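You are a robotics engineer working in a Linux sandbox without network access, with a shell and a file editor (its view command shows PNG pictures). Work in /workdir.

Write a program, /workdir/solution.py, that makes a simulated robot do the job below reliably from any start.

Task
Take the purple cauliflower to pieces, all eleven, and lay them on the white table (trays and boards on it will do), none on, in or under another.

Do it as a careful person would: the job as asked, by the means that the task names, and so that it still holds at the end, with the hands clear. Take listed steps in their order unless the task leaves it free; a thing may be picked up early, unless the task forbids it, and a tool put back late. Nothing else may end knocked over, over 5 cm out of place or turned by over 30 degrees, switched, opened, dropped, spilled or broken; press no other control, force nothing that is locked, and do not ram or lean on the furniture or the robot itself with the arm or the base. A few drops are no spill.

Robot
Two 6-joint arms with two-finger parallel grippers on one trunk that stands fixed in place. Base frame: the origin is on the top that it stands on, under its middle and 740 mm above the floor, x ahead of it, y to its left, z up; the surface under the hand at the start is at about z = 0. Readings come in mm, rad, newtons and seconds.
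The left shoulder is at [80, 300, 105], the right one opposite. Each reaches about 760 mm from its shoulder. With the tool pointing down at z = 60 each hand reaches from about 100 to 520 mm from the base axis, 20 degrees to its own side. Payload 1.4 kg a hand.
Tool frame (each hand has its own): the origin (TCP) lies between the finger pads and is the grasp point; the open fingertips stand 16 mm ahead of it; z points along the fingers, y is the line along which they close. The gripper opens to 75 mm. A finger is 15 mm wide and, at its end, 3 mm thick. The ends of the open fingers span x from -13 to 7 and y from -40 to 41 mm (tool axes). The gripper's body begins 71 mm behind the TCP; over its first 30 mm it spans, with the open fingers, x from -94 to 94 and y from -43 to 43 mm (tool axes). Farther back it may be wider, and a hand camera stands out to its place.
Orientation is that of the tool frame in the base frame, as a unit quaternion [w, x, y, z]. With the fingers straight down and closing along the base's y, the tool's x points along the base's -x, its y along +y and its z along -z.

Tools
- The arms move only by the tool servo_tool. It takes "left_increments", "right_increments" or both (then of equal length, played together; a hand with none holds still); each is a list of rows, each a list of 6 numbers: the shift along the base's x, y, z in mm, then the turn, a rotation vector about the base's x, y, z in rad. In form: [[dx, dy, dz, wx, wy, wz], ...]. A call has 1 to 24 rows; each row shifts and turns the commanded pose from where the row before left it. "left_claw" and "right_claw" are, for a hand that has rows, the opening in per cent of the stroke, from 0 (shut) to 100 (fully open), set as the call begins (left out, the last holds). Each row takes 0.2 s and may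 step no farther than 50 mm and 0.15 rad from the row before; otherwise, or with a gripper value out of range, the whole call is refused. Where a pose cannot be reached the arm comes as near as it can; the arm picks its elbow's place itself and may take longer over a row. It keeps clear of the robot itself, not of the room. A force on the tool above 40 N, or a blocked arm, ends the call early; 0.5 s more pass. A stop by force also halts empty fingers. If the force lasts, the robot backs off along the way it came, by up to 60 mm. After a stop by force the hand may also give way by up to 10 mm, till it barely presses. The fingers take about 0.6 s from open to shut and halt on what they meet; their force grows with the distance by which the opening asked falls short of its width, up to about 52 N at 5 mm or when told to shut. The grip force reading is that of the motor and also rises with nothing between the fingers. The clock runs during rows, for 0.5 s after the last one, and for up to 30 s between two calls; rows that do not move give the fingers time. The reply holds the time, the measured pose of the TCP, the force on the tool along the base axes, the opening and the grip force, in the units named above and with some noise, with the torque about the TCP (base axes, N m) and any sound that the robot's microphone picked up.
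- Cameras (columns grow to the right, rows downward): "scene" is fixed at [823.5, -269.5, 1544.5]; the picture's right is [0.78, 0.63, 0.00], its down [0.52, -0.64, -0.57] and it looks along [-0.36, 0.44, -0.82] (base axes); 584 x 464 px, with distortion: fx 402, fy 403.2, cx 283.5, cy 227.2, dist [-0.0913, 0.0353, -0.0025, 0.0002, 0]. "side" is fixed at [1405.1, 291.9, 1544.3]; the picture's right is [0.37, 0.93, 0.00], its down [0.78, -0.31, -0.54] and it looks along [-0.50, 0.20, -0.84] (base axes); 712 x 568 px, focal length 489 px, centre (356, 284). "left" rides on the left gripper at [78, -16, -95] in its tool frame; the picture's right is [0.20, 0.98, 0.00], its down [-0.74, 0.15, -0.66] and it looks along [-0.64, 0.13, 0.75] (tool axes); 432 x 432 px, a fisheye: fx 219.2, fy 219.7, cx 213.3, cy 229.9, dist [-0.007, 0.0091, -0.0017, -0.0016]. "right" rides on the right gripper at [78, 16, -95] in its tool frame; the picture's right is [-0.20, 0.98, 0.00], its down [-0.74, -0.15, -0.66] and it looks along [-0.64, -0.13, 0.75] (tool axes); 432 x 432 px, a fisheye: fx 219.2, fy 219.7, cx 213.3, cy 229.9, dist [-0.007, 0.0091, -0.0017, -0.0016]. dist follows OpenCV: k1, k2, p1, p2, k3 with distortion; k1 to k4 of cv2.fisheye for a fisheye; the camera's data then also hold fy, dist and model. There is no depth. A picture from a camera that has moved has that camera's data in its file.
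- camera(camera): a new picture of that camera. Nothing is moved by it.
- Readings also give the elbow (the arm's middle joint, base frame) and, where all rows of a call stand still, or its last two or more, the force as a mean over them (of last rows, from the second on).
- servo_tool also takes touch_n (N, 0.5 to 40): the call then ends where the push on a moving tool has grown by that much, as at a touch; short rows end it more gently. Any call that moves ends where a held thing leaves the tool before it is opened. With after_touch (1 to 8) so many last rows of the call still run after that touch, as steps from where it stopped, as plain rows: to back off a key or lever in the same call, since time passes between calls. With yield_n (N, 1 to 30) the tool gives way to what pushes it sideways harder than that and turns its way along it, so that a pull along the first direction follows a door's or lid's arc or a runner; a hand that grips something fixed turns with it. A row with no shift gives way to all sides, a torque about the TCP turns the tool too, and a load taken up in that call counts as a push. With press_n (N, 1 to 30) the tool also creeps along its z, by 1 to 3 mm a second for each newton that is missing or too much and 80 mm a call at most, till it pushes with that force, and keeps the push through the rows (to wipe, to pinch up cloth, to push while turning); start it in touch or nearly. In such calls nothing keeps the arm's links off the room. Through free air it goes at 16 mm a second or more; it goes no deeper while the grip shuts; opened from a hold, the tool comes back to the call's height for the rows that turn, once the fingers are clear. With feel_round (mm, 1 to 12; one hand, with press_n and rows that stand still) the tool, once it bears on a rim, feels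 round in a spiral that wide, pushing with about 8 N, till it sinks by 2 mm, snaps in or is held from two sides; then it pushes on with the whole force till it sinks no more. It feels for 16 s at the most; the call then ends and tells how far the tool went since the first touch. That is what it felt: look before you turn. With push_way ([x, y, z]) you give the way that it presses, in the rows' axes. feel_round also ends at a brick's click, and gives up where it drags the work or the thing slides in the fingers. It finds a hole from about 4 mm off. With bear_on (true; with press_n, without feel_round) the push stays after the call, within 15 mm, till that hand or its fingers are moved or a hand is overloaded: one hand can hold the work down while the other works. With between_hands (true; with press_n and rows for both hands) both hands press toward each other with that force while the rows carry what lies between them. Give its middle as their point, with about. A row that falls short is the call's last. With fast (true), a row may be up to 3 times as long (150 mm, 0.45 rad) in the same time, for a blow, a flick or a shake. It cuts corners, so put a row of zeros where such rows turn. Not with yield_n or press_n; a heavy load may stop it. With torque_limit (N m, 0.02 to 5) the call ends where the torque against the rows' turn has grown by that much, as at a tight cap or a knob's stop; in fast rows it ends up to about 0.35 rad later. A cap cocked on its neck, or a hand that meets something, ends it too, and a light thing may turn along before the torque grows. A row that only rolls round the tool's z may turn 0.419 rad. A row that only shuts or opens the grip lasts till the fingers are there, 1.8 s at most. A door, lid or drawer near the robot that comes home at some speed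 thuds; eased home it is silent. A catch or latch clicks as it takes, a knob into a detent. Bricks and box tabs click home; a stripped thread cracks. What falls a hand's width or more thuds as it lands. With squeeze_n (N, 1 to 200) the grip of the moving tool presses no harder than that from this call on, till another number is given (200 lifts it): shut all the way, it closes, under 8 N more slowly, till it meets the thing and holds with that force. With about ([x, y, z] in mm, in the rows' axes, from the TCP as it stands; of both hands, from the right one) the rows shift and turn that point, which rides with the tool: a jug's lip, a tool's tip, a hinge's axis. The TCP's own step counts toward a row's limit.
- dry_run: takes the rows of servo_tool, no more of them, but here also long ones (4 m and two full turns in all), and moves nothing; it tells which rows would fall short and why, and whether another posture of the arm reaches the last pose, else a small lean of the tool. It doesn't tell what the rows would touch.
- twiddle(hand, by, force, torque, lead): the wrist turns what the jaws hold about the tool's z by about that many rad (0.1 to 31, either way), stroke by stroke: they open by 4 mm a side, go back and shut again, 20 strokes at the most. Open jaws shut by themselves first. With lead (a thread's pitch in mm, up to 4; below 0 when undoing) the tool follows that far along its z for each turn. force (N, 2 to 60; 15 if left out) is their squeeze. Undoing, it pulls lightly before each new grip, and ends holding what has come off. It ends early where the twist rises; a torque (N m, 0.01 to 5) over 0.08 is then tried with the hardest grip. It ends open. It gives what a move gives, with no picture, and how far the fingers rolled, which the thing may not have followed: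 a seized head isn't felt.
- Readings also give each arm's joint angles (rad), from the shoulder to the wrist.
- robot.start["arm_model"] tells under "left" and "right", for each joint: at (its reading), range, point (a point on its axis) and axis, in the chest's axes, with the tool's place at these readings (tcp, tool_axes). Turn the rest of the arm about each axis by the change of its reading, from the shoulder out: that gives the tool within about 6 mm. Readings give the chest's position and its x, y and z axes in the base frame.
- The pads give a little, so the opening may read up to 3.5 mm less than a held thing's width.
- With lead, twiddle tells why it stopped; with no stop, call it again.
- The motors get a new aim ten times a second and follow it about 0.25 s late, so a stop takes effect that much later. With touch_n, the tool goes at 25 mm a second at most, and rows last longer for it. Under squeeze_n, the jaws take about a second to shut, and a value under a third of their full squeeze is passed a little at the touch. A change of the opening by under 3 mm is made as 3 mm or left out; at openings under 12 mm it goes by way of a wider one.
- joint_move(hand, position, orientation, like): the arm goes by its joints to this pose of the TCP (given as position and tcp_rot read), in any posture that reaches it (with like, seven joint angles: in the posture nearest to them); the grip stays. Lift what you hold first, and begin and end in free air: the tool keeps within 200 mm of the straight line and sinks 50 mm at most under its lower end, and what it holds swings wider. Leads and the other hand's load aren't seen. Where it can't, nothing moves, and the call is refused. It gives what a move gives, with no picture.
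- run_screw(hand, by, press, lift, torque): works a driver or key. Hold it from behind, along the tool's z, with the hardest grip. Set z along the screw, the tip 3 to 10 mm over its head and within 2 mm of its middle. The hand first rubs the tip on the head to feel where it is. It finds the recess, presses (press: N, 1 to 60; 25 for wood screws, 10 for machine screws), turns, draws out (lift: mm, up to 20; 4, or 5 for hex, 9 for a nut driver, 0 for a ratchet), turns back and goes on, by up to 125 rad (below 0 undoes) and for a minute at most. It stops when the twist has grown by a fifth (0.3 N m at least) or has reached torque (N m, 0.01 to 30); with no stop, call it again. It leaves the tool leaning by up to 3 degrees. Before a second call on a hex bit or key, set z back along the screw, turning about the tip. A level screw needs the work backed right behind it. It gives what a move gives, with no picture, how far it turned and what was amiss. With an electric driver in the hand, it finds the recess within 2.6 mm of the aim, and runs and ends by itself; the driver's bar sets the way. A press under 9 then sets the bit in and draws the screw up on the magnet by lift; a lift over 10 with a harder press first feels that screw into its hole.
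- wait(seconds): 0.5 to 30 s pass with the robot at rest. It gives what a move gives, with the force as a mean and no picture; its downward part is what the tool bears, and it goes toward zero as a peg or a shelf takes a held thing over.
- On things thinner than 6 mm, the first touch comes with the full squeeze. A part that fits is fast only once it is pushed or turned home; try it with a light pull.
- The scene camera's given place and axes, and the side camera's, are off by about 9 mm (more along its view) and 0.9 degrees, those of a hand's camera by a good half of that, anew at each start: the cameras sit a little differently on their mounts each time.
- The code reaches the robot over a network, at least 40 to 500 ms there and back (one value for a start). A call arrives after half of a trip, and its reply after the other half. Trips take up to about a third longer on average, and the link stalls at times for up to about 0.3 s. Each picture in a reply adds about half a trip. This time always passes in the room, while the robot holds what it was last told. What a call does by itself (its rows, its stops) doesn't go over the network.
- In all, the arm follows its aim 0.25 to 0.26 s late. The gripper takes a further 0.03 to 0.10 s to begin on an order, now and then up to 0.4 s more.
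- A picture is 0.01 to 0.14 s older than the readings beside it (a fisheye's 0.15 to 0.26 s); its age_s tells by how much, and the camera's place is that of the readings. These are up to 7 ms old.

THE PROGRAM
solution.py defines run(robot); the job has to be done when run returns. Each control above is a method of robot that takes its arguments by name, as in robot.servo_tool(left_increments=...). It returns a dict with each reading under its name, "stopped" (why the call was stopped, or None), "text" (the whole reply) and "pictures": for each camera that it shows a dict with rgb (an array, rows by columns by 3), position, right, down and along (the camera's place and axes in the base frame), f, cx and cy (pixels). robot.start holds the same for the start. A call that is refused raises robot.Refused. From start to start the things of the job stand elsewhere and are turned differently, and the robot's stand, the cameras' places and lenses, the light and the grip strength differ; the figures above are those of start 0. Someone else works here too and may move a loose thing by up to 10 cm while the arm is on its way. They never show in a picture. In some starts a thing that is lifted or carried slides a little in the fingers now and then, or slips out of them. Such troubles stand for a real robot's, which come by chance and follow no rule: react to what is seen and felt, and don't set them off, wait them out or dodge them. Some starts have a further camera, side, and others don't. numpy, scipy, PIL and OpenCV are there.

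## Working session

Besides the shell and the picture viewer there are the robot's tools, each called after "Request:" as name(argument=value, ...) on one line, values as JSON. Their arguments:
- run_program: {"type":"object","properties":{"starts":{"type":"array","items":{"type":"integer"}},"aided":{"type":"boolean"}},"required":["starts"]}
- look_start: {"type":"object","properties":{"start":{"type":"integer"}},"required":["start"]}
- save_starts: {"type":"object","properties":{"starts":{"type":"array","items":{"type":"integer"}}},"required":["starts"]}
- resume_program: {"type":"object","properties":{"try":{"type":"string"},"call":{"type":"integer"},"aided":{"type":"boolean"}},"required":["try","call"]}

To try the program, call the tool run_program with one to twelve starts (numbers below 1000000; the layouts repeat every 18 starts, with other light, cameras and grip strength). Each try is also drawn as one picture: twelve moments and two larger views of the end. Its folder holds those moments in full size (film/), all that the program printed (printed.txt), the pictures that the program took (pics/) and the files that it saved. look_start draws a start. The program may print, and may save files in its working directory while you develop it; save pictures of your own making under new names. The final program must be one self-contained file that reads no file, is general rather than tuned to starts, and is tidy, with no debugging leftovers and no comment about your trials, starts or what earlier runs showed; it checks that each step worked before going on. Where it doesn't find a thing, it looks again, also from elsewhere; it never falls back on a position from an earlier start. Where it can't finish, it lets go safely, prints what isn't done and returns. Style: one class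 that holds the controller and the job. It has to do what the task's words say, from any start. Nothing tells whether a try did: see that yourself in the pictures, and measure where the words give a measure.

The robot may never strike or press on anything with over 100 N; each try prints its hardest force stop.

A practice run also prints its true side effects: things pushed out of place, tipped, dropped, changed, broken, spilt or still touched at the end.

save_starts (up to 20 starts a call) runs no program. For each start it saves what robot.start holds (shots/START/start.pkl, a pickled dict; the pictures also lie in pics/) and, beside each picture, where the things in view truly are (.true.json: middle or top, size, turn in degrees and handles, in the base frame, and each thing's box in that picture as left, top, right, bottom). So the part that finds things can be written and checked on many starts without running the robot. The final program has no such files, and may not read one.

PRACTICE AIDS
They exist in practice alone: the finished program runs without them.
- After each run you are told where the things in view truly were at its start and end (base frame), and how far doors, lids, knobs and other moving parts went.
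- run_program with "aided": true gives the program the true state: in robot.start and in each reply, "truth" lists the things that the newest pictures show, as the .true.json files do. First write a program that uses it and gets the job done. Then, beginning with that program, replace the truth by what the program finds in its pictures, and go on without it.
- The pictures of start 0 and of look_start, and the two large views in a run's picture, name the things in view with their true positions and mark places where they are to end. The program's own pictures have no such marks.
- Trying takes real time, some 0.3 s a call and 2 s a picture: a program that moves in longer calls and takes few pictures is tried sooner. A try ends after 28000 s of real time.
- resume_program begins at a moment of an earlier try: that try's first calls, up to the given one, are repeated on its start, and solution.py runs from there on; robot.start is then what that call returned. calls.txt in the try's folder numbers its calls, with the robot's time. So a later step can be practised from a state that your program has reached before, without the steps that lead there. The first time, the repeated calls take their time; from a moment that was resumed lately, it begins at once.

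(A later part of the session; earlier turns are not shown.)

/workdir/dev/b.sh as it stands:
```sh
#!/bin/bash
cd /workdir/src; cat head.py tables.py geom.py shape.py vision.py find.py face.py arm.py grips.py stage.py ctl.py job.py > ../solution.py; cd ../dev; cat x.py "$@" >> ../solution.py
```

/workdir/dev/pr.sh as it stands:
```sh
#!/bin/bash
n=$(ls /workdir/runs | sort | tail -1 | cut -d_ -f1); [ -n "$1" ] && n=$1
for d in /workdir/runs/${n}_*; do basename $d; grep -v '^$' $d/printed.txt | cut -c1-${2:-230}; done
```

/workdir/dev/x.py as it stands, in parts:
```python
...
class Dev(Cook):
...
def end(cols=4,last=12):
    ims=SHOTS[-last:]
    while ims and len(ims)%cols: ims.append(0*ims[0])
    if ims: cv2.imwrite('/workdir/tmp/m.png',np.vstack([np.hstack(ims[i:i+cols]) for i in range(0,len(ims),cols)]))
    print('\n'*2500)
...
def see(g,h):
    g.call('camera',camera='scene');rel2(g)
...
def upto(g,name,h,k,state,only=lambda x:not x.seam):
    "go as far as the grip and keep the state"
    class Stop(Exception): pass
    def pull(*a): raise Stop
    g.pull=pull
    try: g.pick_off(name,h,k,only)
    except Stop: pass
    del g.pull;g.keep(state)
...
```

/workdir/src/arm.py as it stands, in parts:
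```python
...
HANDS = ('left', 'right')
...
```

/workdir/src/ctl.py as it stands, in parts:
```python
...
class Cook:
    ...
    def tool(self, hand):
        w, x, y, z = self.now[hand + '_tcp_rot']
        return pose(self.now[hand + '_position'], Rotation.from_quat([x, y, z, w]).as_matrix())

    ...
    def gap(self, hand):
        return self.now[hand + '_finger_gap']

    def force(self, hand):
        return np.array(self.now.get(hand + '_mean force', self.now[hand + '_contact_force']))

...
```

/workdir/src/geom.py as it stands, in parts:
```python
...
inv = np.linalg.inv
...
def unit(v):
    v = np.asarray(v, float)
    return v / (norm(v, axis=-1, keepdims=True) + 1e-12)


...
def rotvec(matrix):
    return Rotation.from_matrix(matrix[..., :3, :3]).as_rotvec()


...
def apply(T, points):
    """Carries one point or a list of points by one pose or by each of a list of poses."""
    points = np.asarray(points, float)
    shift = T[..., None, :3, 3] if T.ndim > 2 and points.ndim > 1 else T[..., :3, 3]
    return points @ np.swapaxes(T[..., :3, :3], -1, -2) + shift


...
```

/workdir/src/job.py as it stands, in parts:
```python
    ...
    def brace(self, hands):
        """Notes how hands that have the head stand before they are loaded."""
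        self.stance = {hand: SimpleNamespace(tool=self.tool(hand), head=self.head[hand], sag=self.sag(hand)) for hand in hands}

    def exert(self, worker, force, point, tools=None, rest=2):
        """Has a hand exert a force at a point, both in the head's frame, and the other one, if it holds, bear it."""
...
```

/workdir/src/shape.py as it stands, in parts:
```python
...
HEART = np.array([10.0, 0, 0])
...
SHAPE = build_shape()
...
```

```bash
cd /workdir; for n in 088 089 090 091 092 093 094 095 096 097; do bash dev/pr.sh $n 170 | grep -v '    see' ; done
```

```text
088_start0
A cost 7.4 fault 0.3 seam 0 gap 54 [442.  60. 117.] z [-0.9, 0.34, -0.28] y [-0.22, 0.19, 0.96]
TROUBLE no free way
089_start0
A cost 7.4 fault 0.3 seam 0 gap 54 [442.  60. 117.] z [-0.9, 0.34, -0.28] y [-0.22, 0.19, 0.96]
took tips [60.9 -6.2 -2.2] [53.9 -1.  26.6] z [-0.89, 0.36, -0.28] g27.1/24 F [ 1. -1.  1.] a0.62 
STOP stopped in row 4 (right hand): the arm was blocked; the commanded pose is now the measured
   F 35 [ 5. -3.  4.] 30 29 26.9 36.6 0
     
090_start0
A cost 7.4 fault 0.3 seam 0 gap 54 [442.  60. 117.] z [-0.9, 0.34, -0.28] y [-0.22, 0.19, 0.96]
took tips [57.9 -6.2 -1.6] [51.5 -1.1 27.2] z [-0.9, 0.34, -0.26] g26.9/24 F [ 1. -2.  1.] a0.68 
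KEEP c0_preA call 193
[np.float64(0.48490545311346234), np.float64(0.26966836170671293)]
[ 0.2  1.  -0. ] [-0.2  0.1  1. ]
   side+y 15 [ 3. 12. -1.] [ 4. -2. -2.] M [0.19, -0.0, 0.26] 26.2 36.6 0
   side+y 20 [ 4. 15. -1.] [ 5. -2. -2.] M [0.21, -0.07, 0.19] 26.2 36.6 0
STOP stopped in row 1 (left hand): the arm was blocked (arm near the other arm); the commanded 
   side+y 24 [ 3.  9. -2.] [ 4. -1. -1.] M [0.12, -0.03, -0.05] 26.0 36.6 0
m1 1 0 [-20.   4.  -5.] [0.19, -0.12, -0.06] 26.0 36.6
m1 -1 0 [-20.   3.  -6.] [0.44, 0.45, -0.15] 26.0 36.6
m2 1 0 [-21.   4.  -6.] [0.34, 0.14, -0.21] 26.0 36.6
m2 -1 0 [-20.   2.  -5.] [0.32, 0.18, -0.09] 26.0 36.6
tw 1 0 [-20.   2.  -5.] [-0.11, 0.17, -0.24] 26.0 36.6
tw -1 0 [-20.   3.  -5.] [0.6, 0.2, -0.04] 26.0 36.6
091_start0
[0.48, 0.77, 1.15, 0.65, 0.52, 0.61] [0.0, 0.01, -0.03, -0.0, -0.05, 0.01]
14 0 [-11.   1.  -2.] [15. -3.  1.] [-0.04, 0.02, -0.04, -0.18, 0.11, -0.02] [0.03, -0.01, -0.01, 0.0, 0.02, -0.01] [-4.2, 0.6, -2.4, -2.2, 1.6, -0.3]
22 0 [-18.   2.  -4.] [21. -4.  3.] [-0.07, 0.03, -0.05, -0.28, 0.21, -0.04] [0.06, -0.02, -0.01, 0.01, 0.04, -0.01] [-6.3, 1.4, -2.9, -3.0, 2.5, -0.5]
26 0 [-20.   3.  -5.] [21. -4.  5.] [-0.08, 0.04, -0.05, -0.33, 0.26, -0.05] [0.07, -0.02, -0.01, 0.01, 0.05, -0.01] [-6.4, 2.0, -2.6, -3.1, 2.7, -0.6]
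29 0 [-23.   4.  -5.] [26. -5.  5.] [-0.1, 0.04, -0.06, -0.37, 0.3, -0.06] [0.08, -0.03, -0.0, 0.01, 0.05, -0.01] [-7.9, 2.2, -3.3, -3.7, 3.2, -0.7]
31 0 [-25.   4.  -6.] [26. -5.  6.] [-0.1, 0.04, -0.06, -0.39, 0.32, -0.06] [0.09, -0.03, -0.0, 0.02, 0.06, -0.01] [-8.1, 2.8, -3.0, -3.6, 3.4, -0.7]
32 0 [-25.   4.  -6.] [27. -4.  6.] [-0.11, 0.04, -0.06, -0.4, 0.33, -0.06] [0.09, -0.03, -0.0, 0.02, 0.06, -0.01] [-8.2, 2.7, -3.2, -3.8, 3.5, -0.8]
33 0 [-26.   4.  -6.] [27. -5.  6.] [-0.11, 0.04, -0.06, -0.42, 0.35, -0.07] [0.09, -0.03, -0.0, 0.01, 0.06, -0.01] [-8.2, 2.6, -3.3, -3.8, 3.4, -0.8]
34 0 [-27.   5.  -6.] [27. -5.  7.] [-0.11, 0.05, -0.06, -0.42, 0.36, -0.07] [0.1, -0.03, 0.0, 0.01, 0.06, -0.01] [-8.4, 2.8, -3.1, -3.7, 3.5, -0.8]
35 0 [-27.   5.  -6.] [29. -5.  6.] [-0.12, 0.05, -0.06, -0.44, 0.37, -0.07] [0.1, -0.03, 0.0, 0.01, 0.06, -0.01] [-8.9, 2.7, -3.6, -4.1, 3.7, -0.8]
STOP stopped in row 4 (right hand): the arm was blocked; the commanded pose is now the measured
36 0 [-28.   5.  -6.] [29. -5.  7.] [0.0, 0.0, 0.0, 0.0, 0.0, 0.0] [0.0, 0.0, 0.0, 0.0, 0.0, 0.0] [-9.2, 3.4, -3.0, -3.7, 3.7, -0.4]
092_start0
pre 0 [-25.   4.  -6.] [28. -5.  6.] [-0.11, 0.04, -0.06, -0.4, 0.33, -0.07] 26.9 36.6
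rock0.05 0 [-24.   2.  -6.] [26. -3.  6.] [-0.1, 0.04, -0.06, -0.38, 0.33, -0.06] 26.2 36.3
rock0.10 0 [-26.   3.  -7.] [28. -4.  5.] [-0.1, 0.04, -0.06, -0.36, 0.33, -0.05] 26.0 36.6
twist 0 [-26.   4.  -9.] [27. -4.  6.] [-0.1, 0.04, -0.06, -0.35, 0.33, -0.05] 26.2 36.6
36 0 [-25.   4.  -9.] [26. -3.  7.] [-0.1, 0.03, -0.06, -0.35, 0.33, -0.05] 26.2 36.6
39 0 [-26.   4.  -8.] [24. -3.  7.] [-0.1, 0.03, -0.05, -0.36, 0.33, -0.05] 26.2 36.6
42 0 [-26.   4.  -8.] [26. -5.  6.] [-0.1, 0.03, -0.05, -0.36, 0.33, -0.05] 26.2 36.6
STOP stopped in row 5 (right hand): the force on the tool passed its limit at 40 N (the reading
45 0 [-3.  0. -2.] [ 2. -1. -0.] [0.0, 0.0, 0.0, 0.0, 0.0, 0.0] 26.2 36.6
093_start0
[0.8, -0.2, 0.56] 0 [-21.   2. -15.] [23. -3. 15.] [-0.11, 0.09, -0.02, -0.3, 0.42, -0.13] 26.5 36.6
[0.76, -0.45, 0.47] 0 [-20.   8. -12.] [23. -9. 11.] [-0.14, 0.05, -0.03, -0.29, 0.37, -0.11] 26.2 36.6
[0.8, -0.56, 0.23] 0 [-21.  11.  -6.] [ 22. -11.   5.] [-0.14, 0.01, -0.06, -0.33, 0.28, -0.05] 26.0 36.6
[0.88, -0.48, -0.0] 0 [-25.  10.  -1.] [25. -8.  3.] [-0.12, -0.02, -0.08, -0.39, 0.2, 0.01] 26.2 36.6
[0.96, -0.25, -0.1] 0 [-28.   3.   2.] [27. -2.  0.] [-0.08, -0.02, -0.08, -0.43, 0.19, 0.04] 26.2 36.6
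[1.0, -0.0, -0.01] 0 [-29.  -2.  -1.] [27.  3.  1.] [-0.06, 0.01, -0.07, -0.43, 0.25, 0.02] 26.2 36.6
[0.97, 0.11, 0.23] 0 [-26.  -5.  -7.] [25.  5.  7.] [-0.05, 0.06, -0.04, -0.39, 0.34, -0.03] 26.0 36.6
[0.88, 0.03, 0.47] 0 [-23.  -5. -12.] [22.  4. 12.] [-0.07, 0.09, -0.02, -0.33, 0.41, -0.1] 26.2 36.6
094_start0
C cost 7.4 fault 2.4 seam 0 gap 61 [305. -14. 219.] z [-0.83, 0.54, -0.13] y [0.01, -0.22, -0.98]
took tips [ 55.2 -25.4  35. ] [ 54.4 -32.    0.2] z [-0.84, 0.54, -0.08] g32.4/23 F [ 1. -1. -0.] a0.52 
   F 22 [83.  2. 48.] 6 7 32.0 36.6 0
hold tips [ 16.3 -17.   -0.9] [ 17.8 -18.6  38.6] z [-0.23, -0.97, -0.03] g36.6/42 F [ 5. -4.  1.] a0.56 
STOP stopped in row 8 (left hand): the force on the tool changed by as much as was asked; the c
lay [254. 137.] low -3 gap 31.7 F [0. 0. 1.]
     
KEEP c0_offC call 203
E cost 5.0 fault 0.6 seam 0 gap 61 [291.  22. 214.] z [-0.31, 0.63, -0.72] y [-0.83, 0.19, 0.52]
took tips [ 38.9 -38.1  29.5] [ 11.1 -31.2  46.6] z [-0.3, 0.6, -0.74] g30.4/25 F [ 1. -1.  1.] a0.58 
   F 35 [ 89. -21.  93.] 2 3 30.4 36.6 1
hold tips [ 17.2 -15.3  -0.5] [ 19.1 -17.3  39. ] z [-0.23, -0.97, -0.04] g36.6/42 F [ 2. -1.  2.] a0.38 heard: pop
lay [508. 140.] low 8 gap 30.4 F [ 0. -0.  2.]
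     K[1, 0, 1]
KEEP c0_offE call 233
F cost 3.6 fault 0.7 seam 0 gap 60 [260. -45. 175.] z [-0.32, 0.92, -0.25] y [-0.38, -0.36, -0.85]
took tips [ 38.1 -49.4  24.3] [ 24.1 -62.5  -6.6] z [-0.32, 0.92, -0.25] g33.4/24 F [ 1. -1.  1.] a0.42 
   F 41 [ 4. -6.  3.] 31 30 33.4 36.6 0
     
095_start0
F cost 3.8 fault 1.0 seam 0 gap 62 [274. -23. 151.] z [-0.58, 0.8, -0.15] y [-0.35, -0.41, -0.84]
took tips [ 27.9 -47.5  26.5] [ 15.5 -61.9  -3.4] z [-0.58, 0.8, -0.15] g32.4/22 F [ 0. -1. -1.] a0.40 
KEEP c0_preF call 249
10 0 6.2 6.8 stretch 2.6 [-1.  6. -2.] [0.0, -0.03, 0.02] 32.4 36.6
20 0 13.9 14.5 stretch 4.1 [-2. 13. -4.] [-0.04, -0.04, -0.02] 32.4 36.6
30 0 22.7 22.7 stretch 6.1 [-2. 22. -5.] [-0.09, -0.11, -0.0] 32.4 36.6
40 0 29.2 29.1 stretch 10.0 [-3. 28. -7.] [-0.18, -0.14, -0.03] 32.2 36.3
30 0 22.6 22.6 stretch 8.4 [-3. 22. -5.] [-0.07, -0.14, -0.1] 32.2 36.3
20 0 14.7 14.8 stretch 6.7 [-2. 14. -3.] [-0.05, -0.09, -0.08] 32.0 36.3
10 0 6.7 7.0 stretch 5.0 [-1.  7. -1.] [-0.01, -0.1, -0.05] 32.0 36.3
0 0 -1.3 -0.4 stretch 2.4 [ 1. -1.  0.] [0.0, -0.12, 0.04] 32.0 36.3
20 0 14.0 14.2 stretch 7.0 [-1. 14. -3.] [-0.04, -0.15, -0.04] 32.2 36.3
30 0 21.9 22.6 stretch 8.7 [-2. 21. -5.] [-0.06, -0.14, -0.05] 32.2 36.3
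40 0 29.6 29.5 stretch 10.0 [-3. 29. -7.] [-0.05, -0.18, -0.07] 32.2 36.3
44 0 27.3 27.0 stretch 22.3 [-4. 27. -5.] [-0.02, -0.19, -0.09] 29.4 33.4
47 0 29.0 29.5 stretch 22.9 [-4. 28. -6.] [0.02, -0.16, -0.11] 29.4 33.4
50 0 30.8 30.0 stretch 23.7 [-4. 30. -6.] [0.02, -0.22, -0.15] 29.4 33.1
53 0 29.6 29.2 stretch 27.8 [-4. 29. -5.] [0.06, -0.23, -0.2] 29.2 33.1
096_start0
[-0.9 -0.1  0.4] [-0.4 -0.3 -0.9]
   mx+ 0.5 [-0.  1. -0.] [-0. -0.  0.] M [0.02, -0.01, -0.01] 32.4 36.6 0
   mx+ 0.9 [-0.  1.  0.] [-1. -0.  0.] M [0.13, -0.01, -0.04] 32.4 36.6 0
   mx+ 1.3 [ 0.  2. -1.] [-1. -1. -0.] M [0.26, -0.0, -0.12] 32.2 36.6 0
   mx+ 1.7 [ 1.  1. -1.] [-3. -2. -1.] M [0.32, -0.09, -0.2] 32.2 36.6 0
   mx- 0.5 [-1. -0.  2.] [2. 0. 0.] M [-0.16, -0.07, 0.11] 32.0 36.6 0
   mx- 0.9 [-1. -0.  3.] [2. 0. 1.] M [-0.2, -0.08, 0.19] 31.7 36.6 0
   mx- 1.3 [-2. -0.  4.] [4. 0. 1.] M [-0.12, -0.15, 0.15] 31.7 36.6 0
   mx- 1.7 [-2. -0.  5.] [ 6. -0.  0.] M [-0.12, -0.14, 0.15] 31.5 36.6 0
   tw+ 0.5 [ 0. -1. -1.] [-0. -2. -0.] M [0.18, 0.13, -0.13] 30.8 36.6 0
   tw+ 0.9 [ 0. -1. -1.] [-1. -5.  0.] M [0.11, 0.3, -0.18] 30.6 36.6 0
   tw+ 1.3 [ 1. -2. -2.] [-0. -9.  1.] M [0.03, 0.43, -0.16] 30.1 36.6 0
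   tw+ 1.7 [ 1. -3. -1.] [  0. -11.   2.] M [0.15, 0.6, -0.31] 30.1 36.6 0
   tw- 0.5 [-1.  0. -0.] [-1.  4. -0.] M [0.28, -0.78, 0.23] 30.1 36.6 0
   tw- 0.9 [-1.  0.  1.] [-1.  7. -1.] M [0.41, -0.93, 0.16] 30.6 36.6 0
   tw- 1.3 [-2.  1.  1.] [-2. 10. -2.] M [0.38, -1.13, 0.26] 30.6 36.6 0
   tw- 1.7 [-4.  1.  3.] [-3. 15. -3.] M [0.42, -1.24, 0.41] 31.1 36.6 0
   my+ 0.5 [ 1.  1. -1.] [-1. -3. -1.] M [0.02, 0.01, 0.19] 30.6 36.3 0
   my+ 0.9 [ 3.  0. -2.] [-3. -6. -4.] M [-0.01, 0.03, 0.29] 30.4 36.6 0
   my+ 1.3 [ 4. -1. -3.] [-5. -8. -6.] M [0.04, 0.02, 0.26] 30.1 36.3 0
   my+ 1.7 [ 6. -2. -4.] [ -7. -11.  -9.] M [-0.02, 0.03, 0.35] 29.9 36.3 0
   my- 0.5 [-3. -0.  2.] [3. 2. 3.] M [0.05, -0.26, -0.17] 29.9 36.3 0
   my- 0.9 [-4.  0.  3.] [4. 4. 6.] M [0.02, -0.27, -0.21] 29.9 36.3 0
   my- 1.3 [-6.  0.  4.] [6. 5. 8.] M [0.06, -0.28, -0.23] 29.9 36.3 0
   my- 1.7 [-6. -0.  6.] [ 8.  6. 10.] M [-0.01, -0.29, -0.22] 29.9 36.3 0
     
097_start0
[-0.9 -0.1  0.4] [-0.4 -0.3 -0.9]
   mx+ 0.3 [-0. -1. -6.] [-11.  -8.   5.] F [ 1. -0. -3.] M [0.99, -0.13, -0.17] 31.1 36.3 0
   mx+ 0.5 [ 4. -5. -3.] [-22.  -8.  11.] F [ 2. -4. -1.] M [0.71, -0.06, -0.09] 31.3 35.2 0
   mx+ 0.7 [ 8. -7.  1.] [-32.  -8.  17.] F [ 3. -5.  0.] M [0.85, -0.02, -0.16] 31.3 33.1 0
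   mx+ 0.9 [10. -6.  3.] [-39. -11.  21.] F [ 3. -5.  2.] M [1.38, -0.08, -0.33] 31.3 33.8 0
   mx- 0.3 [-4.  1.  5.] [ 6. -1. -7.] F [ 0. -0.  6.] M [-1.19, -0.28, 0.27] 29.7 33.1 0
   mx- 0.5 [-5.  2.  5.] [ 7. -1. -8.] F [-1. -0.  5.] M [-1.18, -0.31, 0.26] 29.7 33.1 0
   mx- 0.7 [-5.  1.  6.] [ 7. -1. -8.] F [-1.  2.  7.] M [-1.31, -0.32, 0.28] 29.7 33.4 0
   mx- 0.9 [-5.  1.  6.] [ 7. -1. -8.] F [-1.  3.  5.] M [-1.06, -0.29, 0.21] 29.7 33.4 0
STOP stopped in row 5 (right hand): the held thing left the tool; the commanded pose is now the
   tw+ 0.3 [-9. -6. -5.] [  3. -12.   4.] F [-1. -1. -1.] M [0.06, 0.05, -0.01] 29.2 0.0 0
   tw+ 0.5 [-10. -10.  -9.] [  5. -23.   8.] F [-1. -1. -2.] M [0.1, 0.05, 0.01] 29.2 0.0 0
   tw+ 0.7 [ -8.  -9. -12.] [  8. -34.  11.] F [-0. -1. -2.] M [0.1, -0.0, 0.06] 29.2 0.0 0
   tw+ 0.9 [ -8.  -9. -13.] [ 10. -45.  14.] F [-0. -1. -2.] M [0.1, -0.0, 0.11] 29.2 0.0 0
   my+ 0.3 [-2.  1. -0.] [ -6.  -2. -15.] F [-1.  0. -0.] M [-0.02, 0.04, 0.05] 29.2 0.0 0
   my+ 0.5 [-1. -2. -3.] [-10.  -6. -25.] F [-1. -0. -1.] M [0.05, -0.01, 0.07] 29.2 0.0 0
   my+ 0.7 [-6. -6. -7.] [-12. -10. -28.] F [-2. -1. -1.] M [0.1, -0.04, 0.09] 29.2 0.0 0
   my+ 0.9 [-4. -6. -8.] [-14. -13. -33.] F [ 0. -2. -2.] M [0.1, -0.08, 0.15] 29.2 0.0 0
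     K[1, 0, 2]
```

```bash
cd /workdir; cat > dev/f13.py <<'E'
def run(robot):
    g=Dev(robot,'c0_preF');h,k='left','right';VERB[0]=0
    g.brace(HANDS);p0=g.pops;grip=inv(g.head[h])@g.tool(h);pt=np.array([20,-32,15.])
    for F in(8,14,18,22,25,28,31,34):
        ok=g.exert(h,F*Z,pt);d=inv(g.head[h])@g.tool(h)@inv(grip);R=g.head[h][:3,:3].T
        print(F,(apply(d,pt)-pt).round(),np.degrees(rotvec(d)).round(),'F',(R@g.force(h)).round(),g.gap(h),g.gap(k),g.pops-p0)
        if g.pops>p0 or not ok: break
    see(g,h)
    end()
E
bash dev/b.sh f13.py
```

```text
(no output)
```

Request:
resume_program(try="095_start0", call=249, aided=true)

```text
start 0: the program ran to its end; ended at 389 s after 4 calls; force stops 0; side effects: floret p6 is still touched; picture: runs/098_start0/film.png
truly, at the start (base frame, mm): white table top [468.0, -45.0, 0.0], turned 0.0 degrees; purple cauliflower middle [436.0, 103.0, 31.0], turned 4.0 degrees; purple floret middle [498.0, 108.0, 30.0], turned 4.0 degrees; purple floret middle [487.0, 105.0, 55.0], turned 4.0 degrees; purple floret middle [488.0, 82.0, 33.0], turned 4.0 degrees; purple floret middle [461.0, 104.0, 71.0], turned 4.0 degrees; purple floret middle [467.0, 81.0, 56.0], turned 4.0 degrees; purple floret middle [464.0, 65.0, 32.0], turned 4.0 degrees; purple floret middle [435.0, 95.0, 67.0], turned 4.0 degrees; purple floret middle [438.0, 69.0, 38.0], turned 4.0 degrees; purple floret middle [417.0, 98.0, 55.0], turned 4.0 degrees; purple floret middle [419.0, 80.0, 35.0], turned 4.0 degrees; yellow parts board middle [458.0, 87.0, 6.0], turned -176.0 degrees
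truly, at the end (base frame, mm): white table top [468.0, -45.0, 0.0], turned 0.0 degrees; purple cauliflower middle [351.0, 13.0, 146.0], turned 137.0 degrees; purple floret middle [318.0, 43.0, 188.0], turned 137.0 degrees; purple floret middle [302.0, 254.0, 14.0], turned 66.0 degrees; purple floret middle [261.0, 135.0, 26.0], turned 134.0 degrees; purple floret middle [387.0, 297.0, 27.0], turned -97.0 degrees; purple floret middle [495.0, 131.0, 28.0], turned -117.0 degrees; purple floret middle [355.0, 59.0, 151.0], turned 137.0 degrees; purple floret middle [511.0, 262.0, 26.0], turned -98.0 degrees; purple floret middle [361.0, 132.0, 25.0], turned 14.0 degrees; purple floret middle [380.0, 4.0, 145.0], turned 137.0 degrees; purple floret middle [373.0, 23.0, 127.0], turned 137.0 degrees; yellow parts board middle [458.0, 87.0, 6.0], turned -176.0 degrees
```

```bash
cd /workdir; bash dev/pr.sh
```

```text
098_start0
8 [-2.  1.  7.] [0. 0. 0.] F [-0. -1. -8.] 32.4 36.6 0
14 [-4.  1. 12.] [ 2. -1.  1.] F [  0.  -1. -13.] 32.2 36.6 0
STOP stopped in row 4 (right hand): the held thing left the tool; the commanded pose is now the
18 [  9.  29. 147.] [ 8. 19. -4.] F [-3. -3. -8.] 30.6 0.0 1
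     H[-31, -111, -90] J[-1, -1, 0]
```

```bash
cd /workdir; cat >> dev/x.py <<'E'
def dramp(g,h,k,u,pt,Fs):
    g.brace(HANDS);p0=g.pops;grip=inv(g.head[h])@g.tool(h);pt=np.array(pt,float)
    for F in Fs:
        ok=g.exert(h,F*unit(u),pt);d=inv(g.head[h])@g.tool(h)@inv(grip);R=g.head[h][:3,:3].T
        print(F,(apply(d,pt)-pt).round(),np.degrees(rotvec(d)).round(),'F',(R@g.force(h)).round(),g.gap(h),g.gap(k),g.pops-p0)
        if g.pops>p0 or not ok: break
E
cat > dev/f13.py <<'E'
def run(robot):
    g=Dev(robot,'c0_offC');h,k='left','right';VERB[0]=0
    upto(g,'E',h,k,'c0_preE')
    dramp(g,h,k,Z,[20,-18,25],(8,14,18,21,24,27,30,33))
    see(g,h)
    end()
E
bash dev/b.sh f13.py
```

```text
(no output)
```

Request:
resume_program(try="094_start0", call=203, aided=true)

```text
start 0: the program ran to its end; ended at 352 s after 28 calls; force stops 0; side effects: cf core is still touched; floret p5 is still touched; picture: runs/099_start0/film.png
truly, at the start (base frame, mm): white table top [468.0, -45.0, 0.0], turned 0.0 degrees; purple cauliflower middle [436.0, 103.0, 31.0], turned 4.0 degrees; purple floret middle [498.0, 108.0, 30.0], turned 4.0 degrees; purple floret middle [487.0, 105.0, 55.0], turned 4.0 degrees; purple floret middle [488.0, 82.0, 33.0], turned 4.0 degrees; purple floret middle [461.0, 104.0, 71.0], turned 4.0 degrees; purple floret middle [467.0, 81.0, 56.0], turned 4.0 degrees; purple floret middle [464.0, 65.0, 32.0], turned 4.0 degrees; purple floret middle [435.0, 95.0, 67.0], turned 4.0 degrees; purple floret middle [438.0, 69.0, 38.0], turned 4.0 degrees; purple floret middle [417.0, 98.0, 55.0], turned 4.0 degrees; purple floret middle [419.0, 80.0, 35.0], turned 4.0 degrees; yellow parts board middle [458.0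, 87.0, 6.0], turned -176.0 degrees
truly, at the end (base frame, mm): white table top [468.0, -45.0, 0.0], turned 0.0 degrees; purple cauliflower middle [313.0, -30.0, 186.0], turned 168.0 degrees; purple floret middle [263.0, -20.0, 221.0], turned 168.0 degrees; purple floret middle [302.0, 254.0, 14.0], turned 66.0 degrees; purple floret middle [261.0, 135.0, 26.0], turned 134.0 degrees; purple floret middle [387.0, 297.0, 27.0], turned -97.0 degrees; purple floret middle [298.0, 9.0, 202.0], turned 168.0 degrees; purple floret middle [284.0, 6.0, 177.0], turned 168.0 degrees; purple floret middle [511.0, 262.0, 26.0], turned -98.0 degrees; purple floret middle [309.0, 1.0, 169.0], turned 168.0 degrees; purple floret middle [341.0, -16.0, 186.0], turned 168.0 degrees; purple floret middle [325.0, -14.0, 163.0], turned 168.0 degrees; yellow parts board middle [458.0, 87.0, 6.0], turned -176.0 degrees
```

```bash
cd /workdir; bash dev/pr.sh
```

```text
099_start0
E cost 5.5 fault 0.9 seam 0 gap 63 [291. -50. 200.] z [-0.42, 0.66, -0.62] y [-0.8, 0.05, 0.59]
took tips [ 38.1 -37.5  31. ] [ 10.7 -35.8  52.2] z [-0.44, 0.65, -0.62] g31.7/24 F [ 1. -2.  1.] a0.66 
KEEP c0_preE call 222
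8 [-4.  1.  6.] [-0.  1.  0.] F [ 1. -1. -5.] 31.7 36.6 0
14 [-4.  3. 10.] [-0.  2.  0.] F [  1.  -3. -10.] 32.0 36.6 0
18 [-4.  3. 12.] [ 0.  2. -0.] F [  1.  -2. -15.] 32.0 36.6 0
21 [-5.  4. 14.] [ 1.  3. -0.] F [  1.  -3. -18.] 32.0 36.6 0
24 [-6.  5. 16.] [ 1.  4. -1.] F [ -0.  -3. -20.] 32.0 36.6 0
27 [-6.  8. 19.] [ 1.  5. -1.] F [ -0.  -4. -22.] 31.7 36.6 0
30 [-6.  9. 22.] [ 1.  6. -1.] F [ -0.  -5. -25.] 31.7 36.6 0
STOP stopped in row 4 (left hand): the arm was blocked; the commanded pose is now the measured 
33 [-4.  4. 10.] [ 2.  5. -2.] F [  0.  -4. -27.] 31.7 36.6 0
     
```

```bash
cd /workdir; cat > dev/f13.py <<'E'
def run(robot):
    g=Dev(robot,'c0_offE');h,k='left','right';VERB[0]=0
    upto(g,'A',h,k,'c0_loneA')
    dramp(g,h,k,SHAPE.axis['A'],HEART,(8,14,18,21,24,27,30,33,36,39))
    see(g,h)
    end()
E
bash dev/b.sh f13.py
```

```text
(no output)
```

Request:
resume_program(try="094_start0", call=233, aided=true)

```text
start 0: the program ran to its end; ended at 401 s after 30 calls; force stops 0; side effects: cf core is still touched; floret p1 is still touched; picture: runs/100_start0/film.png
truly, at the start (base frame, mm): white table top [468.0, -45.0, 0.0], turned 0.0 degrees; purple cauliflower middle [436.0, 103.0, 31.0], turned 4.0 degrees; purple floret middle [498.0, 108.0, 30.0], turned 4.0 degrees; purple floret middle [487.0, 105.0, 55.0], turned 4.0 degrees; purple floret middle [488.0, 82.0, 33.0], turned 4.0 degrees; purple floret middle [461.0, 104.0, 71.0], turned 4.0 degrees; purple floret middle [467.0, 81.0, 56.0], turned 4.0 degrees; purple floret middle [464.0, 65.0, 32.0], turned 4.0 degrees; purple floret middle [435.0, 95.0, 67.0], turned 4.0 degrees; purple floret middle [438.0, 69.0, 38.0], turned 4.0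 degrees; purple floret middle [417.0, 98.0, 55.0], turned 4.0 degrees; purple floret middle [419.0, 80.0, 35.0], turned 4.0 degrees; yellow parts board middle [458.0, 87.0, 6.0], turned -176.0 degrees
truly, at the end (base frame, mm): white table top [468.0, -45.0, 0.0], turned 0.0 degrees; purple cauliflower middle [406.0, 14.0, 154.0], turned -155.0 degrees; purple floret middle [352.0, -12.0, 170.0], turned -155.0 degrees; purple floret middle [302.0, 254.0, 14.0], turned 66.0 degrees; purple floret middle [261.0, 135.0, 26.0], turned 134.0 degrees; purple floret middle [387.0, 297.0, 27.0], turned -97.0 degrees; purple floret middle [495.0, 131.0, 28.0], turned -117.0 degrees; purple floret middle [365.0, 36.0, 147.0], turned -155.0 degrees; purple floret middle [511.0, 262.0, 26.0], turned -98.0 degrees; purple floret middle [391.0, 45.0, 147.0], turned -155.0 degrees; purple floret middle [423.0, 35.0, 167.0], turned -155.0 degrees; purple floret middle [412.0, 41.0, 143.0], turned -155.0 degrees; yellow parts board middle [458.0, 87.0, 6.0], turned -176.0 degrees
```

```bash
cd /workdir; bash dev/pr.sh
```

```text
100_start0
A cost 7.9 fault 0.3 seam 0 gap 52 [386. -12. 156.] z [-0.88, 0.08, -0.46] y [-0.1, -0.99, 0.01]
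took tips [67.9  0.   5.8] [ 65.1 -28.4   5.9] z [-0.89, 0.08, -0.46] g25.5/25 F [ 1. -0.  2.] a0.47 
KEEP c0_loneA call 252
8 [ 5. -1. -0.] [-0. -1.  0.] F [-5.  1.  0.] 25.5 36.6 0
14 [ 8. -2.  1.] [-1. -1.  0.] F [-11.   2.  -1.] 25.5 36.6 0
18 [ 9. -2.  1.] [-1. -1.  1.] F [-15.   3.  -2.] 25.5 36.6 0
21 [10. -2.  2.] [-1. -1.  1.] F [-16.   3.  -3.] 25.3 36.6 0
24 [12. -2.  2.] [-1. -1.  1.] F [-20.   4.  -3.] 25.3 36.6 0
27 [13. -3.  2.] [-1. -2.  1.] F [-22.   5.  -4.] 25.3 36.6 0
30 [14. -3.  3.] [-1. -2.  1.] F [-24.   5.  -5.] 25.3 36.6 0
33 [16. -3.  4.] [-1. -2.  1.] F [-28.   7.  -5.] 25.3 36.6 0
36 [17. -3.  4.] [-0. -2.  1.] F [-31.   7.  -6.] 24.8 36.6 0
STOP stopped in row 4 (right hand): the arm was blocked; the commanded pose is now the measured
39 [9. 2. 2.] [ 1. -2.  1.] F [-32.   9.  -6.] 24.8 36.6 0
     
```

```bash
cd /workdir; grep -n -i "snap\|pop" runs/*/printed.txt | grep -v KEEP | cut -c1-210 | sed 's/runs.//;s/printed.txt//'
```

```text
012_start4/:14:twist 9 41 | l p[ 70. -23.  60.] F[3. 3. 3.] M[-0.49, 0.1, -0.3] g32.3/20 | r p[-50.3 -18.1  21.9] F[-6. -1.  5.] M[0.0, -0.04, -0.01] g19.4/46 heard: pop
022_start2/:14:twist 9 34 | l p[ 69.1 -18.9  60.6] F[0. 1. 1.] M[-0.06, -0.08, -0.02] g31.6/27 | r p[-48.6 -14.5  18.7] F[-2.  0.  2.] M[-0.18, -0.07, -0.04] g21.2/41 heard: pop
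023_start2/:62:open 33 | l p[ 55.5 -22.6  51.8] F[ 1.  0. -0.] M[-0.03, -0.01, 0.03] g33.0/0 | r p[-50.3 -10.3  16.5] F[ 0.  0. -0.] M[-0.05, -0.02, -0.03] g21.2/40 heard: pop
045_start2/:7:cmd 38.7 gap 38.8 ex -0.1 0.2 [ 50.  -13.1  46.5] r 62.8 push 8 ['heard: pop']
046_start2/:17:cmd 23.0 gap 16.4 ex 6.6 0.1 [ 26.  -13.9  31.5] r 38.0 push 37 ['heard: pop', 'stops so far: 1, the hardest at 45 N', 'stopped in row 1 (left hand): the force on the tool passed 
053_start2/:18:wig [  5.5 -28.5  63.5] z [-0.45, 0.27, -0.85] g 33.4/3 F [ -3.   -3.4 -15. ] ['heard: pop']
060_start0/:11:wig tips [ 25.3 -27.3  56.2] [22.9  6.  70. ] z [-0.14, 0.37, -0.92] g33.1/6 F [ 1. -5. 14.] a0.71 heard: pop
061_start0/:8:wig tips [ 25.7 -27.9  52.4] [23.8  5.5 68.2] z [-0.13, 0.42, -0.9] g34.0/3 F [-1. -5. 19.] a0.71 heard: pop
063_start0/:6:tilt tips [ 34.8 -33.5  58.5] [32.5 -0.7 69.5] z [-0.12, 0.31, -0.94] g31.7/5 F [-2. -2. 12.] a0.71 heard: pop
064_start0/:1:pop tips [ 34.9 -32.7  58.5] [31.5 -0.1 69.3] z [-0.13, 0.3, -0.94] g31.5/5 F [-2. -1. 13.] a0.70 heard: pop
065_start0/:1:pop tips [ 34.9 -32.7  58.4] [31.4  0.  69.5] z [-0.13, 0.31, -0.94] g31.7/5 F [-2. -2. 12.] a0.69 heard: pop
066_start0/:2:open tips [ 31.4 -33.8  61.7] [30.2  7.7 72.1] z [-0.12, 0.24, -0.96] g39.8/0 F [-1. -2. -1.] a0.69 heard: pop
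067_start0/:1:open tips [ 31.3 -33.9  62.8] [30.7  7.7 73.1] z [-0.12, 0.24, -0.96] g39.8/0 F [-1. -3. -1.] a0.68 heard: pop
067_start0/:11:wig18 tips [ 58.5 -28.3  24.1] [58.2  8.8 47.2] z [-0.02, 0.53, -0.85] g40.7/5 F [-1. -3. 21.] a0.70 heard: pop, pop
069_start0/:7:tilt tips [ 59.7 -32.2  26. ] [59.3 11.5 54.7] z [-0.01, 0.55, -0.84] g49.2/0 F [-1.  0. 14.] a0.66 heard: snap
069_start0/:13:tilt tips [ 58.8 -29.8  27.3] [57.9  6.  65. ] z [-0.03, 0.72, -0.69] g49.0/0 F [-2. -2. 17.] a0.70 heard: pop
072_start0/:13:  F 28 w [-18. -18. -31.] h [18. 18. 23.] rel [ 94. 118. 141.] [-17.  -5.  15.] shift [130. -66. -73.] gaps 34.7 36.3 heard: pop
072_start0/:14:after tips [ 0. -0. -0.] [-0. -0.  0.] z [-0.0, -0.0, 0.0] g36.3/39 F [2931. 2821. 3528.] a0.00 heard: pop
078_start0/:8:hold tips [17.1 -8.7 14.7] [17.7 -9.1 17.6] z [-0.01, -0.99, -0.12] g0.0/0 F [-2. -1. -1.] a0.18 heard: pop stopped in row 6 (right hand): the held
079_start0/:14:tilt tips [  8.8 -14.1  76.7] [-15.2 -15.6  65.7] z [0.39, 0.29, -0.88] g23.5/6 F [-1. -3. 14.] a0.67 heard: pop
082_start0/:13:hold tips [ 16.1 -16.9  37.8] [ 15.9 -16.6  -2. ] z [0.24, -0.97, -0.01] g36.8/44 F [0. 1. 2.] a0.34 heard: pop
084_start0/:5:took tips [ -2.  -51.8  -5.9] [ -4.5 -38.   39.2] z [0.68, 0.71, -0.18] g44.2/23 F [-2. -2. -1.] a0.53 heard: pop
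085_start0/:12:sq26 tips [ -4.3 -52.4  -5.4] [ -5.  -38.   40.3] z [0.68, 0.7, -0.21] g44.9/21 F [-2. -3. -1.] a0.53 heard: pop, pop
087_start0/:8:hold tips [ 17.2 -17.5  -0.2] [ 17.2 -18.2  39.6] z [-0.24, -0.97, -0.02] g36.8/44 F [0. 0. 4.] a0.52 heard: pop
087_start0/:23:hold tips [ 17.2 -17.5  -0.1] [ 17.2 -18.2  39.5] z [-0.24, -0.97, -0.02] g36.6/42 F [ 1. -0.  1.] a0.37 heard: pop
094_start0/:18:hold tips [ 17.2 -15.3  -0.5] [ 19.1 -17.3  39. ] z [-0.23, -0.97, -0.04] g36.6/42 F [ 2. -1.  2.] a0.38 heard: pop
```

```bash
cd /workdir; for n in 012 022 023 072 079 082; do bash dev/pr.sh $n 200 | grep -v '    see' | tail -16; done; awk '/^def run/{p=1} p' runs/022_start2/solution.py | tail -32
```

```text
   core [  2. -22.  20.] 87.0 3 10 odd: []
twist 3 14 | l p[ 70.8 -24.3  57.4] F[2. 3. 2.] M[-0.65, -0.02, -0.2] g31.3/25 | r p[-49.  -12.9  19.7] F[-2. -1.  2.] M[0.19, -0.09, -0.07] g20.1/52 
twist 4 18 | l p[ 71.  -24.1  57.1] F[4. 4. 3.] M[-0.76, -0.03, -0.23] g31.3/28 | r p[-48.9 -13.4  19.7] F[-3. -1.  4.] M[0.25, -0.09, -0.02] g20.1/51 
twist 5 22 | l p[ 71.5 -22.8  56.6] F[4. 3. 2.] M[-0.78, -0.0, -0.32] g31.6/28 | r p[-49.  -13.6  19.8] F[-4. -1.  4.] M[0.24, -0.05, 0.0] g20.1/51 
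   core [  2. -23.  22.] 88.0 4 10 odd: []
twist 6 27 | l p[ 71.8 -21.7  56.4] F[4. 4. 3.] M[-0.71, 0.04, -0.39] g32.0/26 | r p[-49.  -13.9  19.8] F[-4. -2.  4.] M[0.24, -0.07, 0.07] g20.1/52 
twist 7 29 | l p[ 71.7 -22.3  57.2] F[4. 5. 3.] M[-1.07, -0.1, -0.59] g32.3/27 | r p[-49.  -14.4  20.6] F[-6. -2.  7.] M[0.32, -0.05, 0.03] g20.1/52 
twist 8 31 | l p[ 71.3 -23.   58.7] F[5. 6. 5.] M[-1.38, -0.35, -0.68] g32.6/30 | r p[-49.7 -15.5  22.4] F[-8. -2.  9.] M[0.53, 0.02, 0.0] g20.1/50 
   core [  2. -25.  24.] 90.0 7 10 odd: []
twist 9 41 | l p[ 70. -23.  60.] F[3. 3. 3.] M[-0.49, 0.1, -0.3] g32.3/20 | r p[-50.3 -18.1  21.9] F[-6. -1.  5.] M[0.0, -0.04, -0.01] g19.4/46 heard: pop
twist 10 44 | l p[ 69.4 -22.8  61.2] F[4. 3. 4.] M[-0.72, 0.09, -0.42] g32.0/23 | r p[-50.7 -18.6  21.7] F[-7. -1.  8.] M[-0.0, -0.11, 0.06] g19.0/45 
twist 11 48 | l p[ 68.7 -22.4  63. ] F[5. 4. 5.] M[-0.75, 0.15, -0.48] g32.0/24 | r p[-51.6 -19.4  21.7] F[-9. -1.  8.] M[0.05, -0.12, 0.03] g18.4/61 
   core [  0. -26.  22.] 94.0 7 10 odd: [([51, -27, 53], 93.0, 27)]
twist 12 52 | l p[ 68.2 -22.6  64.9] F[5. 3. 5.] M[-0.8, 0.12, -0.56] g32.3/24 | r p[-51.8 -19.9  21.6] F[-10.  -1.   9.] M[-0.01, -0.13, 0.08] g18.0/59 
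twist 13 56 | l p[ 67.6 -23.1  66.8] F[6. 4. 6.] M[-0.88, 0.09, -0.61] g32.3/25 | r p[-52.2 -20.6  22.1] F[-10.  -2.  10.] M[-0.03, -0.19, 0.17] g18.0/58 
   core [  0. -27.  24.] 96.0 9 10 odd: [([51, -26, 57], 94.0, 36)]
pull | l p[ 67.4 -23.   56.7] F[-0.  0. -0.] M[-0.13, -0.03, 0.01] g30.4/21 | r p[-49.3 -12.3  17. ] F[-2.  0.  4.] M[0.07, -0.04, -0.05] g21.4/42 
twist 0 1 | l p[ 67.6 -23.   57.4] F[ 0.  1. -0.] M[-0.32, -0.02, -0.16] g30.4/20 | r p[-49.1 -12.4  17.2] F[-3. -0.  4.] M[0.12, -0.05, 0.0] g21.2/41 
twist 1 3 | l p[ 67.2 -23.5  58.7] F[0. 1. 0.] M[-0.52, 0.03, -0.22] g30.4/21 | r p[-49.2 -12.5  17.5] F[-3. -1.  5.] M[0.21, -0.02, 0.06] g21.2/41 
twist 2 7 | l p[ 67.6 -23.6  59.7] F[1. 2. 1.] M[-0.5, -0.03, -0.24] g30.4/21 | r p[-49.  -12.8  17.9] F[-3. -1.  5.] M[0.24, -0.04, 0.05] g21.2/41 
   core [  1. -22.  22.] 117.0 3 10 odd: []
twist 3 10 | l p[ 68.1 -23.5  60.2] F[-0.  1. -0.] M[-0.6, -0.03, -0.23] g30.6/21 | r p[-48.4 -12.8  18.4] F[-3. -0.  5.] M[0.21, 0.0, 0.0] g21.2/40 
twist 4 14 | l p[ 68.6 -23.4  60.7] F[1. 2. 1.] M[-0.63, 0.03, -0.21] g30.8/23 | r p[-48.1 -12.9  18.9] F[-3. -1.  5.] M[0.27, -0.02, -0.03] g21.2/41 
twist 5 17 | l p[ 69.  -23.   60.6] F[-0.  2.  1.] M[-0.58, -0.05, -0.21] g31.2/24 | r p[-48.1 -13.4  19. ] F[-2. -1.  5.] M[0.28, 0.0, -0.01] g21.2/41 
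   core [  2. -23.  22.] 117.0 5 10 odd: []
twist 6 19 | l p[ 68.9 -22.9  61. ] F[2. 2. 3.] M[-0.75, 0.01, -0.35] g31.2/26 | r p[-48.1 -13.6  19.4] F[-4. -1.  6.] M[0.24, -0.01, 0.07] g21.2/41 
twist 7 23 | l p[ 69.4 -21.9  60.8] F[-0.  1.  1.] M[-0.73, -0.11, -0.34] g31.6/27 | r p[-47.7 -13.6  19.3] F[-3. -1.  5.] M[0.29, 0.02, 0.03] g21.2/41 
twist 8 26 | l p[ 69.8 -20.9  60.5] F[0. 1. 2.] M[-0.63, -0.04, -0.39] g31.6/28 | r p[-47.6 -13.7  19.5] F[-4. -1.  5.] M[0.25, -0.03, 0.1] g21.2/41 
   core [  3. -23.  24.] 118.0 6 10 odd: []
twist 9 34 | l p[ 69.1 -18.9  60.6] F[0. 1. 1.] M[-0.06, -0.08, -0.02] g31.6/27 | r p[-48.6 -14.5  18.7] F[-2.  0.  2.] M[-0.18, -0.07, -0.04] g21.2/41 heard: pop
   core [  2. -23.  22.] 119.0 4 10 odd: [([52, -26, 48], 122.0, 12)]
KEEP /workdir/dev/s2_pop.pkl after call 16
   core [  0. -19.  20.] 119.0 4 10 odd: [([113, -243, 14], 179.0, 47)]
KEEP /workdir/dev/s2_noB.pkl after call 14
[ 48.2 -23.  153.6   9.7  70.   79.5] 0.03611827537326874
above left t 79.6 inM [ 66.3 -20.5  58. ] z [-0.66, 0.2, -0.73] y [0.74, -0.01, -0.67] F [ 0.6 -0.9  1.1] M [0.05, 0.03, 0.01] gap 7.2 gf 0.2
down left t 80.7 inM [ 66.5 -20.3  53.6] z [-0.65, 0.2, -0.74] y [0.75, -0.01, -0.66] F [ 1.   0.8 -0.2] M [0.05, -0.01, 0.01] gap 7.2 gf 0.2
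down left t 81.9 inM [ 63.6 -20.8  51.5] z [-0.65, 0.2, -0.74] y [0.75, -0.01, -0.66] F [ 1.3  0.4 -0.3] M [0.02, -0.02, -0.02] gap 7.2 gf 0.0
down left t 83.1 inM [ 60.4 -21.5  49.8] z [-0.65, 0.2, -0.73] y [0.75, -0.01, -0.66] F [ 0.9 -0.3  0.3] M [0.02, -0.03, -0.05] gap 7.2 gf 0.1
 left t 83.1 inM [ 61. -21.  48.] z [-0.65, 0.19, -0.74] y [0.75, -0.02, -0.67] F [ 0.9 -0.3  0.3] M [0.02, -0.03, -0.05] gap 7.2 gf 0.1
KEEP /workdir/dev/s2_pry.pkl after call 28
open 13 | l p[ 60.7 -21.1  47.6] F[ 1. -0.  0.] M[0.04, -0.01, 0.0] g13.2/0 | r p[-50.   -9.3  16.7] F[-0.  0.  0.] M[-0.12, 0.02, 0.01] g21.2/41 
open 17 | l p[ 59.3 -21.4  48.3] F[ 1. -0. -0.] M[0.04, 0.0, -0.05] g17.2/0 | r p[-50.   -9.3  16.8] F[-0.  0.  0.] M[-0.1, -0.04, -0.04] g21.2/41 
open 21 | l p[ 58.1 -22.1  49.2] F[ 1.  0. -0.] M[-0.03, 0.04, 0.01] g21.2/0 | r p[-50.   -9.4  16.8] F[-1. -0. -0.] M[-0.09, -0.06, -0.04] g21.2/41 
open 25 | l p[ 57.5 -21.9  49.9] F[ 1. -0.  0.] M[0.03, -0.02, 0.06] g24.4/0 | r p[-50.   -9.4  16.8] F[-1. -0. -0.] M[-0.09, -0.0, -0.05] g21.2/41 
open 29 | l p[ 57.8 -22.2  49.4] F[-0.  0. -1.] M[-0.0, -0.09, 0.02] g25.0/0 | r p[-50.5 -10.3  16.4] F[ 1. -0.  0.] M[-0.14, 0.07, -0.12] g21.2/41 
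open 33 | l p[ 55.5 -22.6  51.8] F[ 1.  0. -0.] M[-0.03, -0.01, 0.03] g33.0/0 | r p[-50.3 -10.3  16.5] F[ 0.  0. -0.] M[-0.05, -0.02, -0.03] g21.2/40 heard: pop
   core [  1. -20.  18.] 119.0 1 10 odd: [([113, -243, 14], 179.0, 47), ([36, 76, 14], 102.0, 112)]
near tips [ 18.8  12.7 -12.7] [25.5  3.6 49.2] z [0.01, -0.99, -0.15] g60.0/0 F [-1. -1. -0.] a0.58 
in tips [12.8 -6.6 -7.4] [ 20.9 -13.1  54.8] z [-0.02, -0.99, -0.1] g60.0/0 F [0. 3. 1.] a0.56 
shut tips [13.3 -7.8 -3.5] [ 20.6 -12.4  35.9] z [-0.08, -0.99, -0.1] g37.3/18 F [-0.  4. -0.] a0.53 
shut tips [13.6 -7.3 -3.1] [ 20.8 -11.8  35.7] z [-0.07, -0.99, -0.1] g36.8/40 F [-0.  4. -0.] a0.53 
    tilt 34 z192 C[0, 0, 0]/2
w tips [ 57.  -31.5  35. ] [58.8  1.7 52. ] z [-0.16, 0.45, -0.87] g34.7/22 F [-1. -4. -2.] a0.71 
KEEP c0_hold call 126
  F 12 w [-6. -2. -8.] h [7. 1. 7.] rel [ 5. -1.  5.] [-1. -0.  1.] shift [ 6. -3. -3.] gaps 34.7 36.6 
  F 18 w [-12.  -1. -14.] h [12.  0. 12.] rel [ 6. -1.  9.] [-1. -0.  1.] shift [ 8. -4. -4.] gaps 35.0 36.6 
  F 22 w [-18.  -0. -20.] h [19. -1. 18.] rel [ 7. -2. 11.] [-1. -0.  1.] shift [ 9. -5. -5.] gaps 35.0 36.6 
  F 25 w [-31.   2. -38.] h [36. -3. 38.] rel [ 8. -2. 12.] [-1. -0.  1.] shift [10. -5. -6.] gaps 35.0 36.6 
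  F 28 w [-18. -18. -31.] h [18. 18. 23.] rel [ 94. 118. 141.] [-17.  -5.  15.] shift [130. -66. -73.] gaps 34.7 36.3 heard: pop
after tips [ 0. -0. -0.] [-0. -0.  0.] z [-0.0, -0.0, 0.0] g36.3/39 F [2931. 2821. 3528.] a0.00 heard: pop
after tips [ 0.  0. -0.] [-0.  0.  0.] z [0.0, 0.0, -0.0] g34.7/22 F [-1.3e+10 -1.2e+10 -1.6e+10] a0.00 taken
    only 10
KEEP c0_offB call 133
shut tips [  8.9 -16.6  72.9] [-16.9 -16.7  66.7] z [0.23, 0.23, -0.95] g23.5/6 F [-0. -0.  3.] a0.67 
wig tips [  9.8 -14.8  70.3] [-15.9 -15.6  64.1] z [0.22, 0.26, -0.94] g23.5/6 F [-1. -2. 11.] a0.68 
    tilt 0 z31 
KEEP c0_G1 call 98
wig15 tips [  9.4 -14.2  69.9] [-16.  -15.3  63.6] z [0.22, 0.27, -0.94] g23.2/5 F [-1. -2. 15.] a0.65 
    tilt 1 z31 
wig18 tips [  9.6 -13.9  70.6] [-15.5 -15.9  64.4] z [0.21, 0.28, -0.94] g23.0/5 F [-2. -2. 18.] a0.69 
    tilt 2 z31 
wig21 tips [  8.8 -13.1  69.9] [-16.4 -15.3  63.8] z [0.2, 0.28, -0.94] g23.0/4 F [-1. -3. 21.] a0.69 
    tilt 2 z32 
tilt tips [  9.6 -12.1  72.7] [-15.4 -13.3  63.8] z [0.31, 0.29, -0.91] g23.5/6 F [-1. -2. 14.] a0.67 
    tilt 3 z32 
tilt tips [  8.8 -14.1  76.7] [-15.2 -15.6  65.7] z [0.39, 0.29, -0.88] g23.5/6 F [-1. -3. 14.] a0.67 heard: pop
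    tilt 1 z31 G[1, 0, 1]/3
tilt tips [  6.6 -15.5  77.7] [-16.  -15.7  64.5] z [0.48, 0.3, -0.82] g23.2/6 F [-1. -2. 15.] a0.63 
    tilt 1 z31 G[0, 0, 1]/0
082_start0
sq tips [  8.8 -14.7  69.8] [-15.1 -14.8  64. ] z [0.23, 0.26, -0.94] g21.6/15 F [-1. -1. 10.] a0.66 
wig tips [  9.5 -14.1  69. ] [-14.2 -14.   63. ] z [0.24, 0.25, -0.94] g21.4/14 F [-1. -1. 14.] a0.64 
lifted tips [  7.2 -16.3  70. ] [-16.4 -15.7  63. ] z [0.28, 0.26, -0.92] g21.6/14 F [-2. -3. -5.] a0.65 
4.37850505437115 [446.5 -73.3 145.2] [-1.  -0.3  0. ]
in tips [ 16.5 -17.3  48.3] [ 16.5 -17.4 -12.7] z [0.25, -0.97, 0.0] g58.0/0 F [ 0.  0. -2.]  
shut tips [ 15.9 -17.   37.6] [ 15.6 -16.8  -2.2] z [0.24, -0.97, -0.01] g36.8/44 F [-0.  1. -1.] a0.51 
w tips [  8.  -15.7  69.7] [-15.  -15.8  64.2] z [0.22, 0.25, -0.94] g20.7/23 F [ 2. -1. -0.] a0.69 
KEEP c0_holdG call 128
[np.float64(0.48803944618037737), np.float64(0.25100122918858203)]
   F 14 [-3. -3.  5.] 13 12 20.7 36.8 0
   F 22 [-4. -4.  7.] 21 19 20.7 36.8 0
   F 26 [-59. -22.  98.] 1 2 20.5 36.8 1
hold tips [ 16.1 -16.9  37.8] [ 15.9 -16.6  -2. ] z [0.24, -0.97, -0.01] g36.8/44 F [0. 1. 2.] a0.34 heard: pop
lay [506. 279.] low -4 gap 20.5 F [ 0. -0.  1.]
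KEEP c0_offG call 138
def run(robot):
    g=Dev(robot,'/workdir/dev/s2_B.pkl');M=g.M
    h='left'
    u=-g.true(h)[:3,2]
    r=both(g,{'left':(u*8,Z3)});brief(g,'pull',r);R0=g.pose(h)[1]
    for k in range(20):
        r=both(g,{'left':(Z3,u*0.06)});brief(g,'twist %d %.0f'%(k,np.degrees(rlog(g.pose(h)[1]@R0.T)@u)),r)
        if k%3==2: moved(g,g.call('camera',camera='left'))
        if r['stopped'] or r['left_finger_gap']<8 or 'pop' in r['text']: break
    moved(g,g.call('camera',camera='left'));g.call('camera',camera='right')
    g.keep('/workdir/dev/s2_pop.pkl')
    print('\n'*2500)
```

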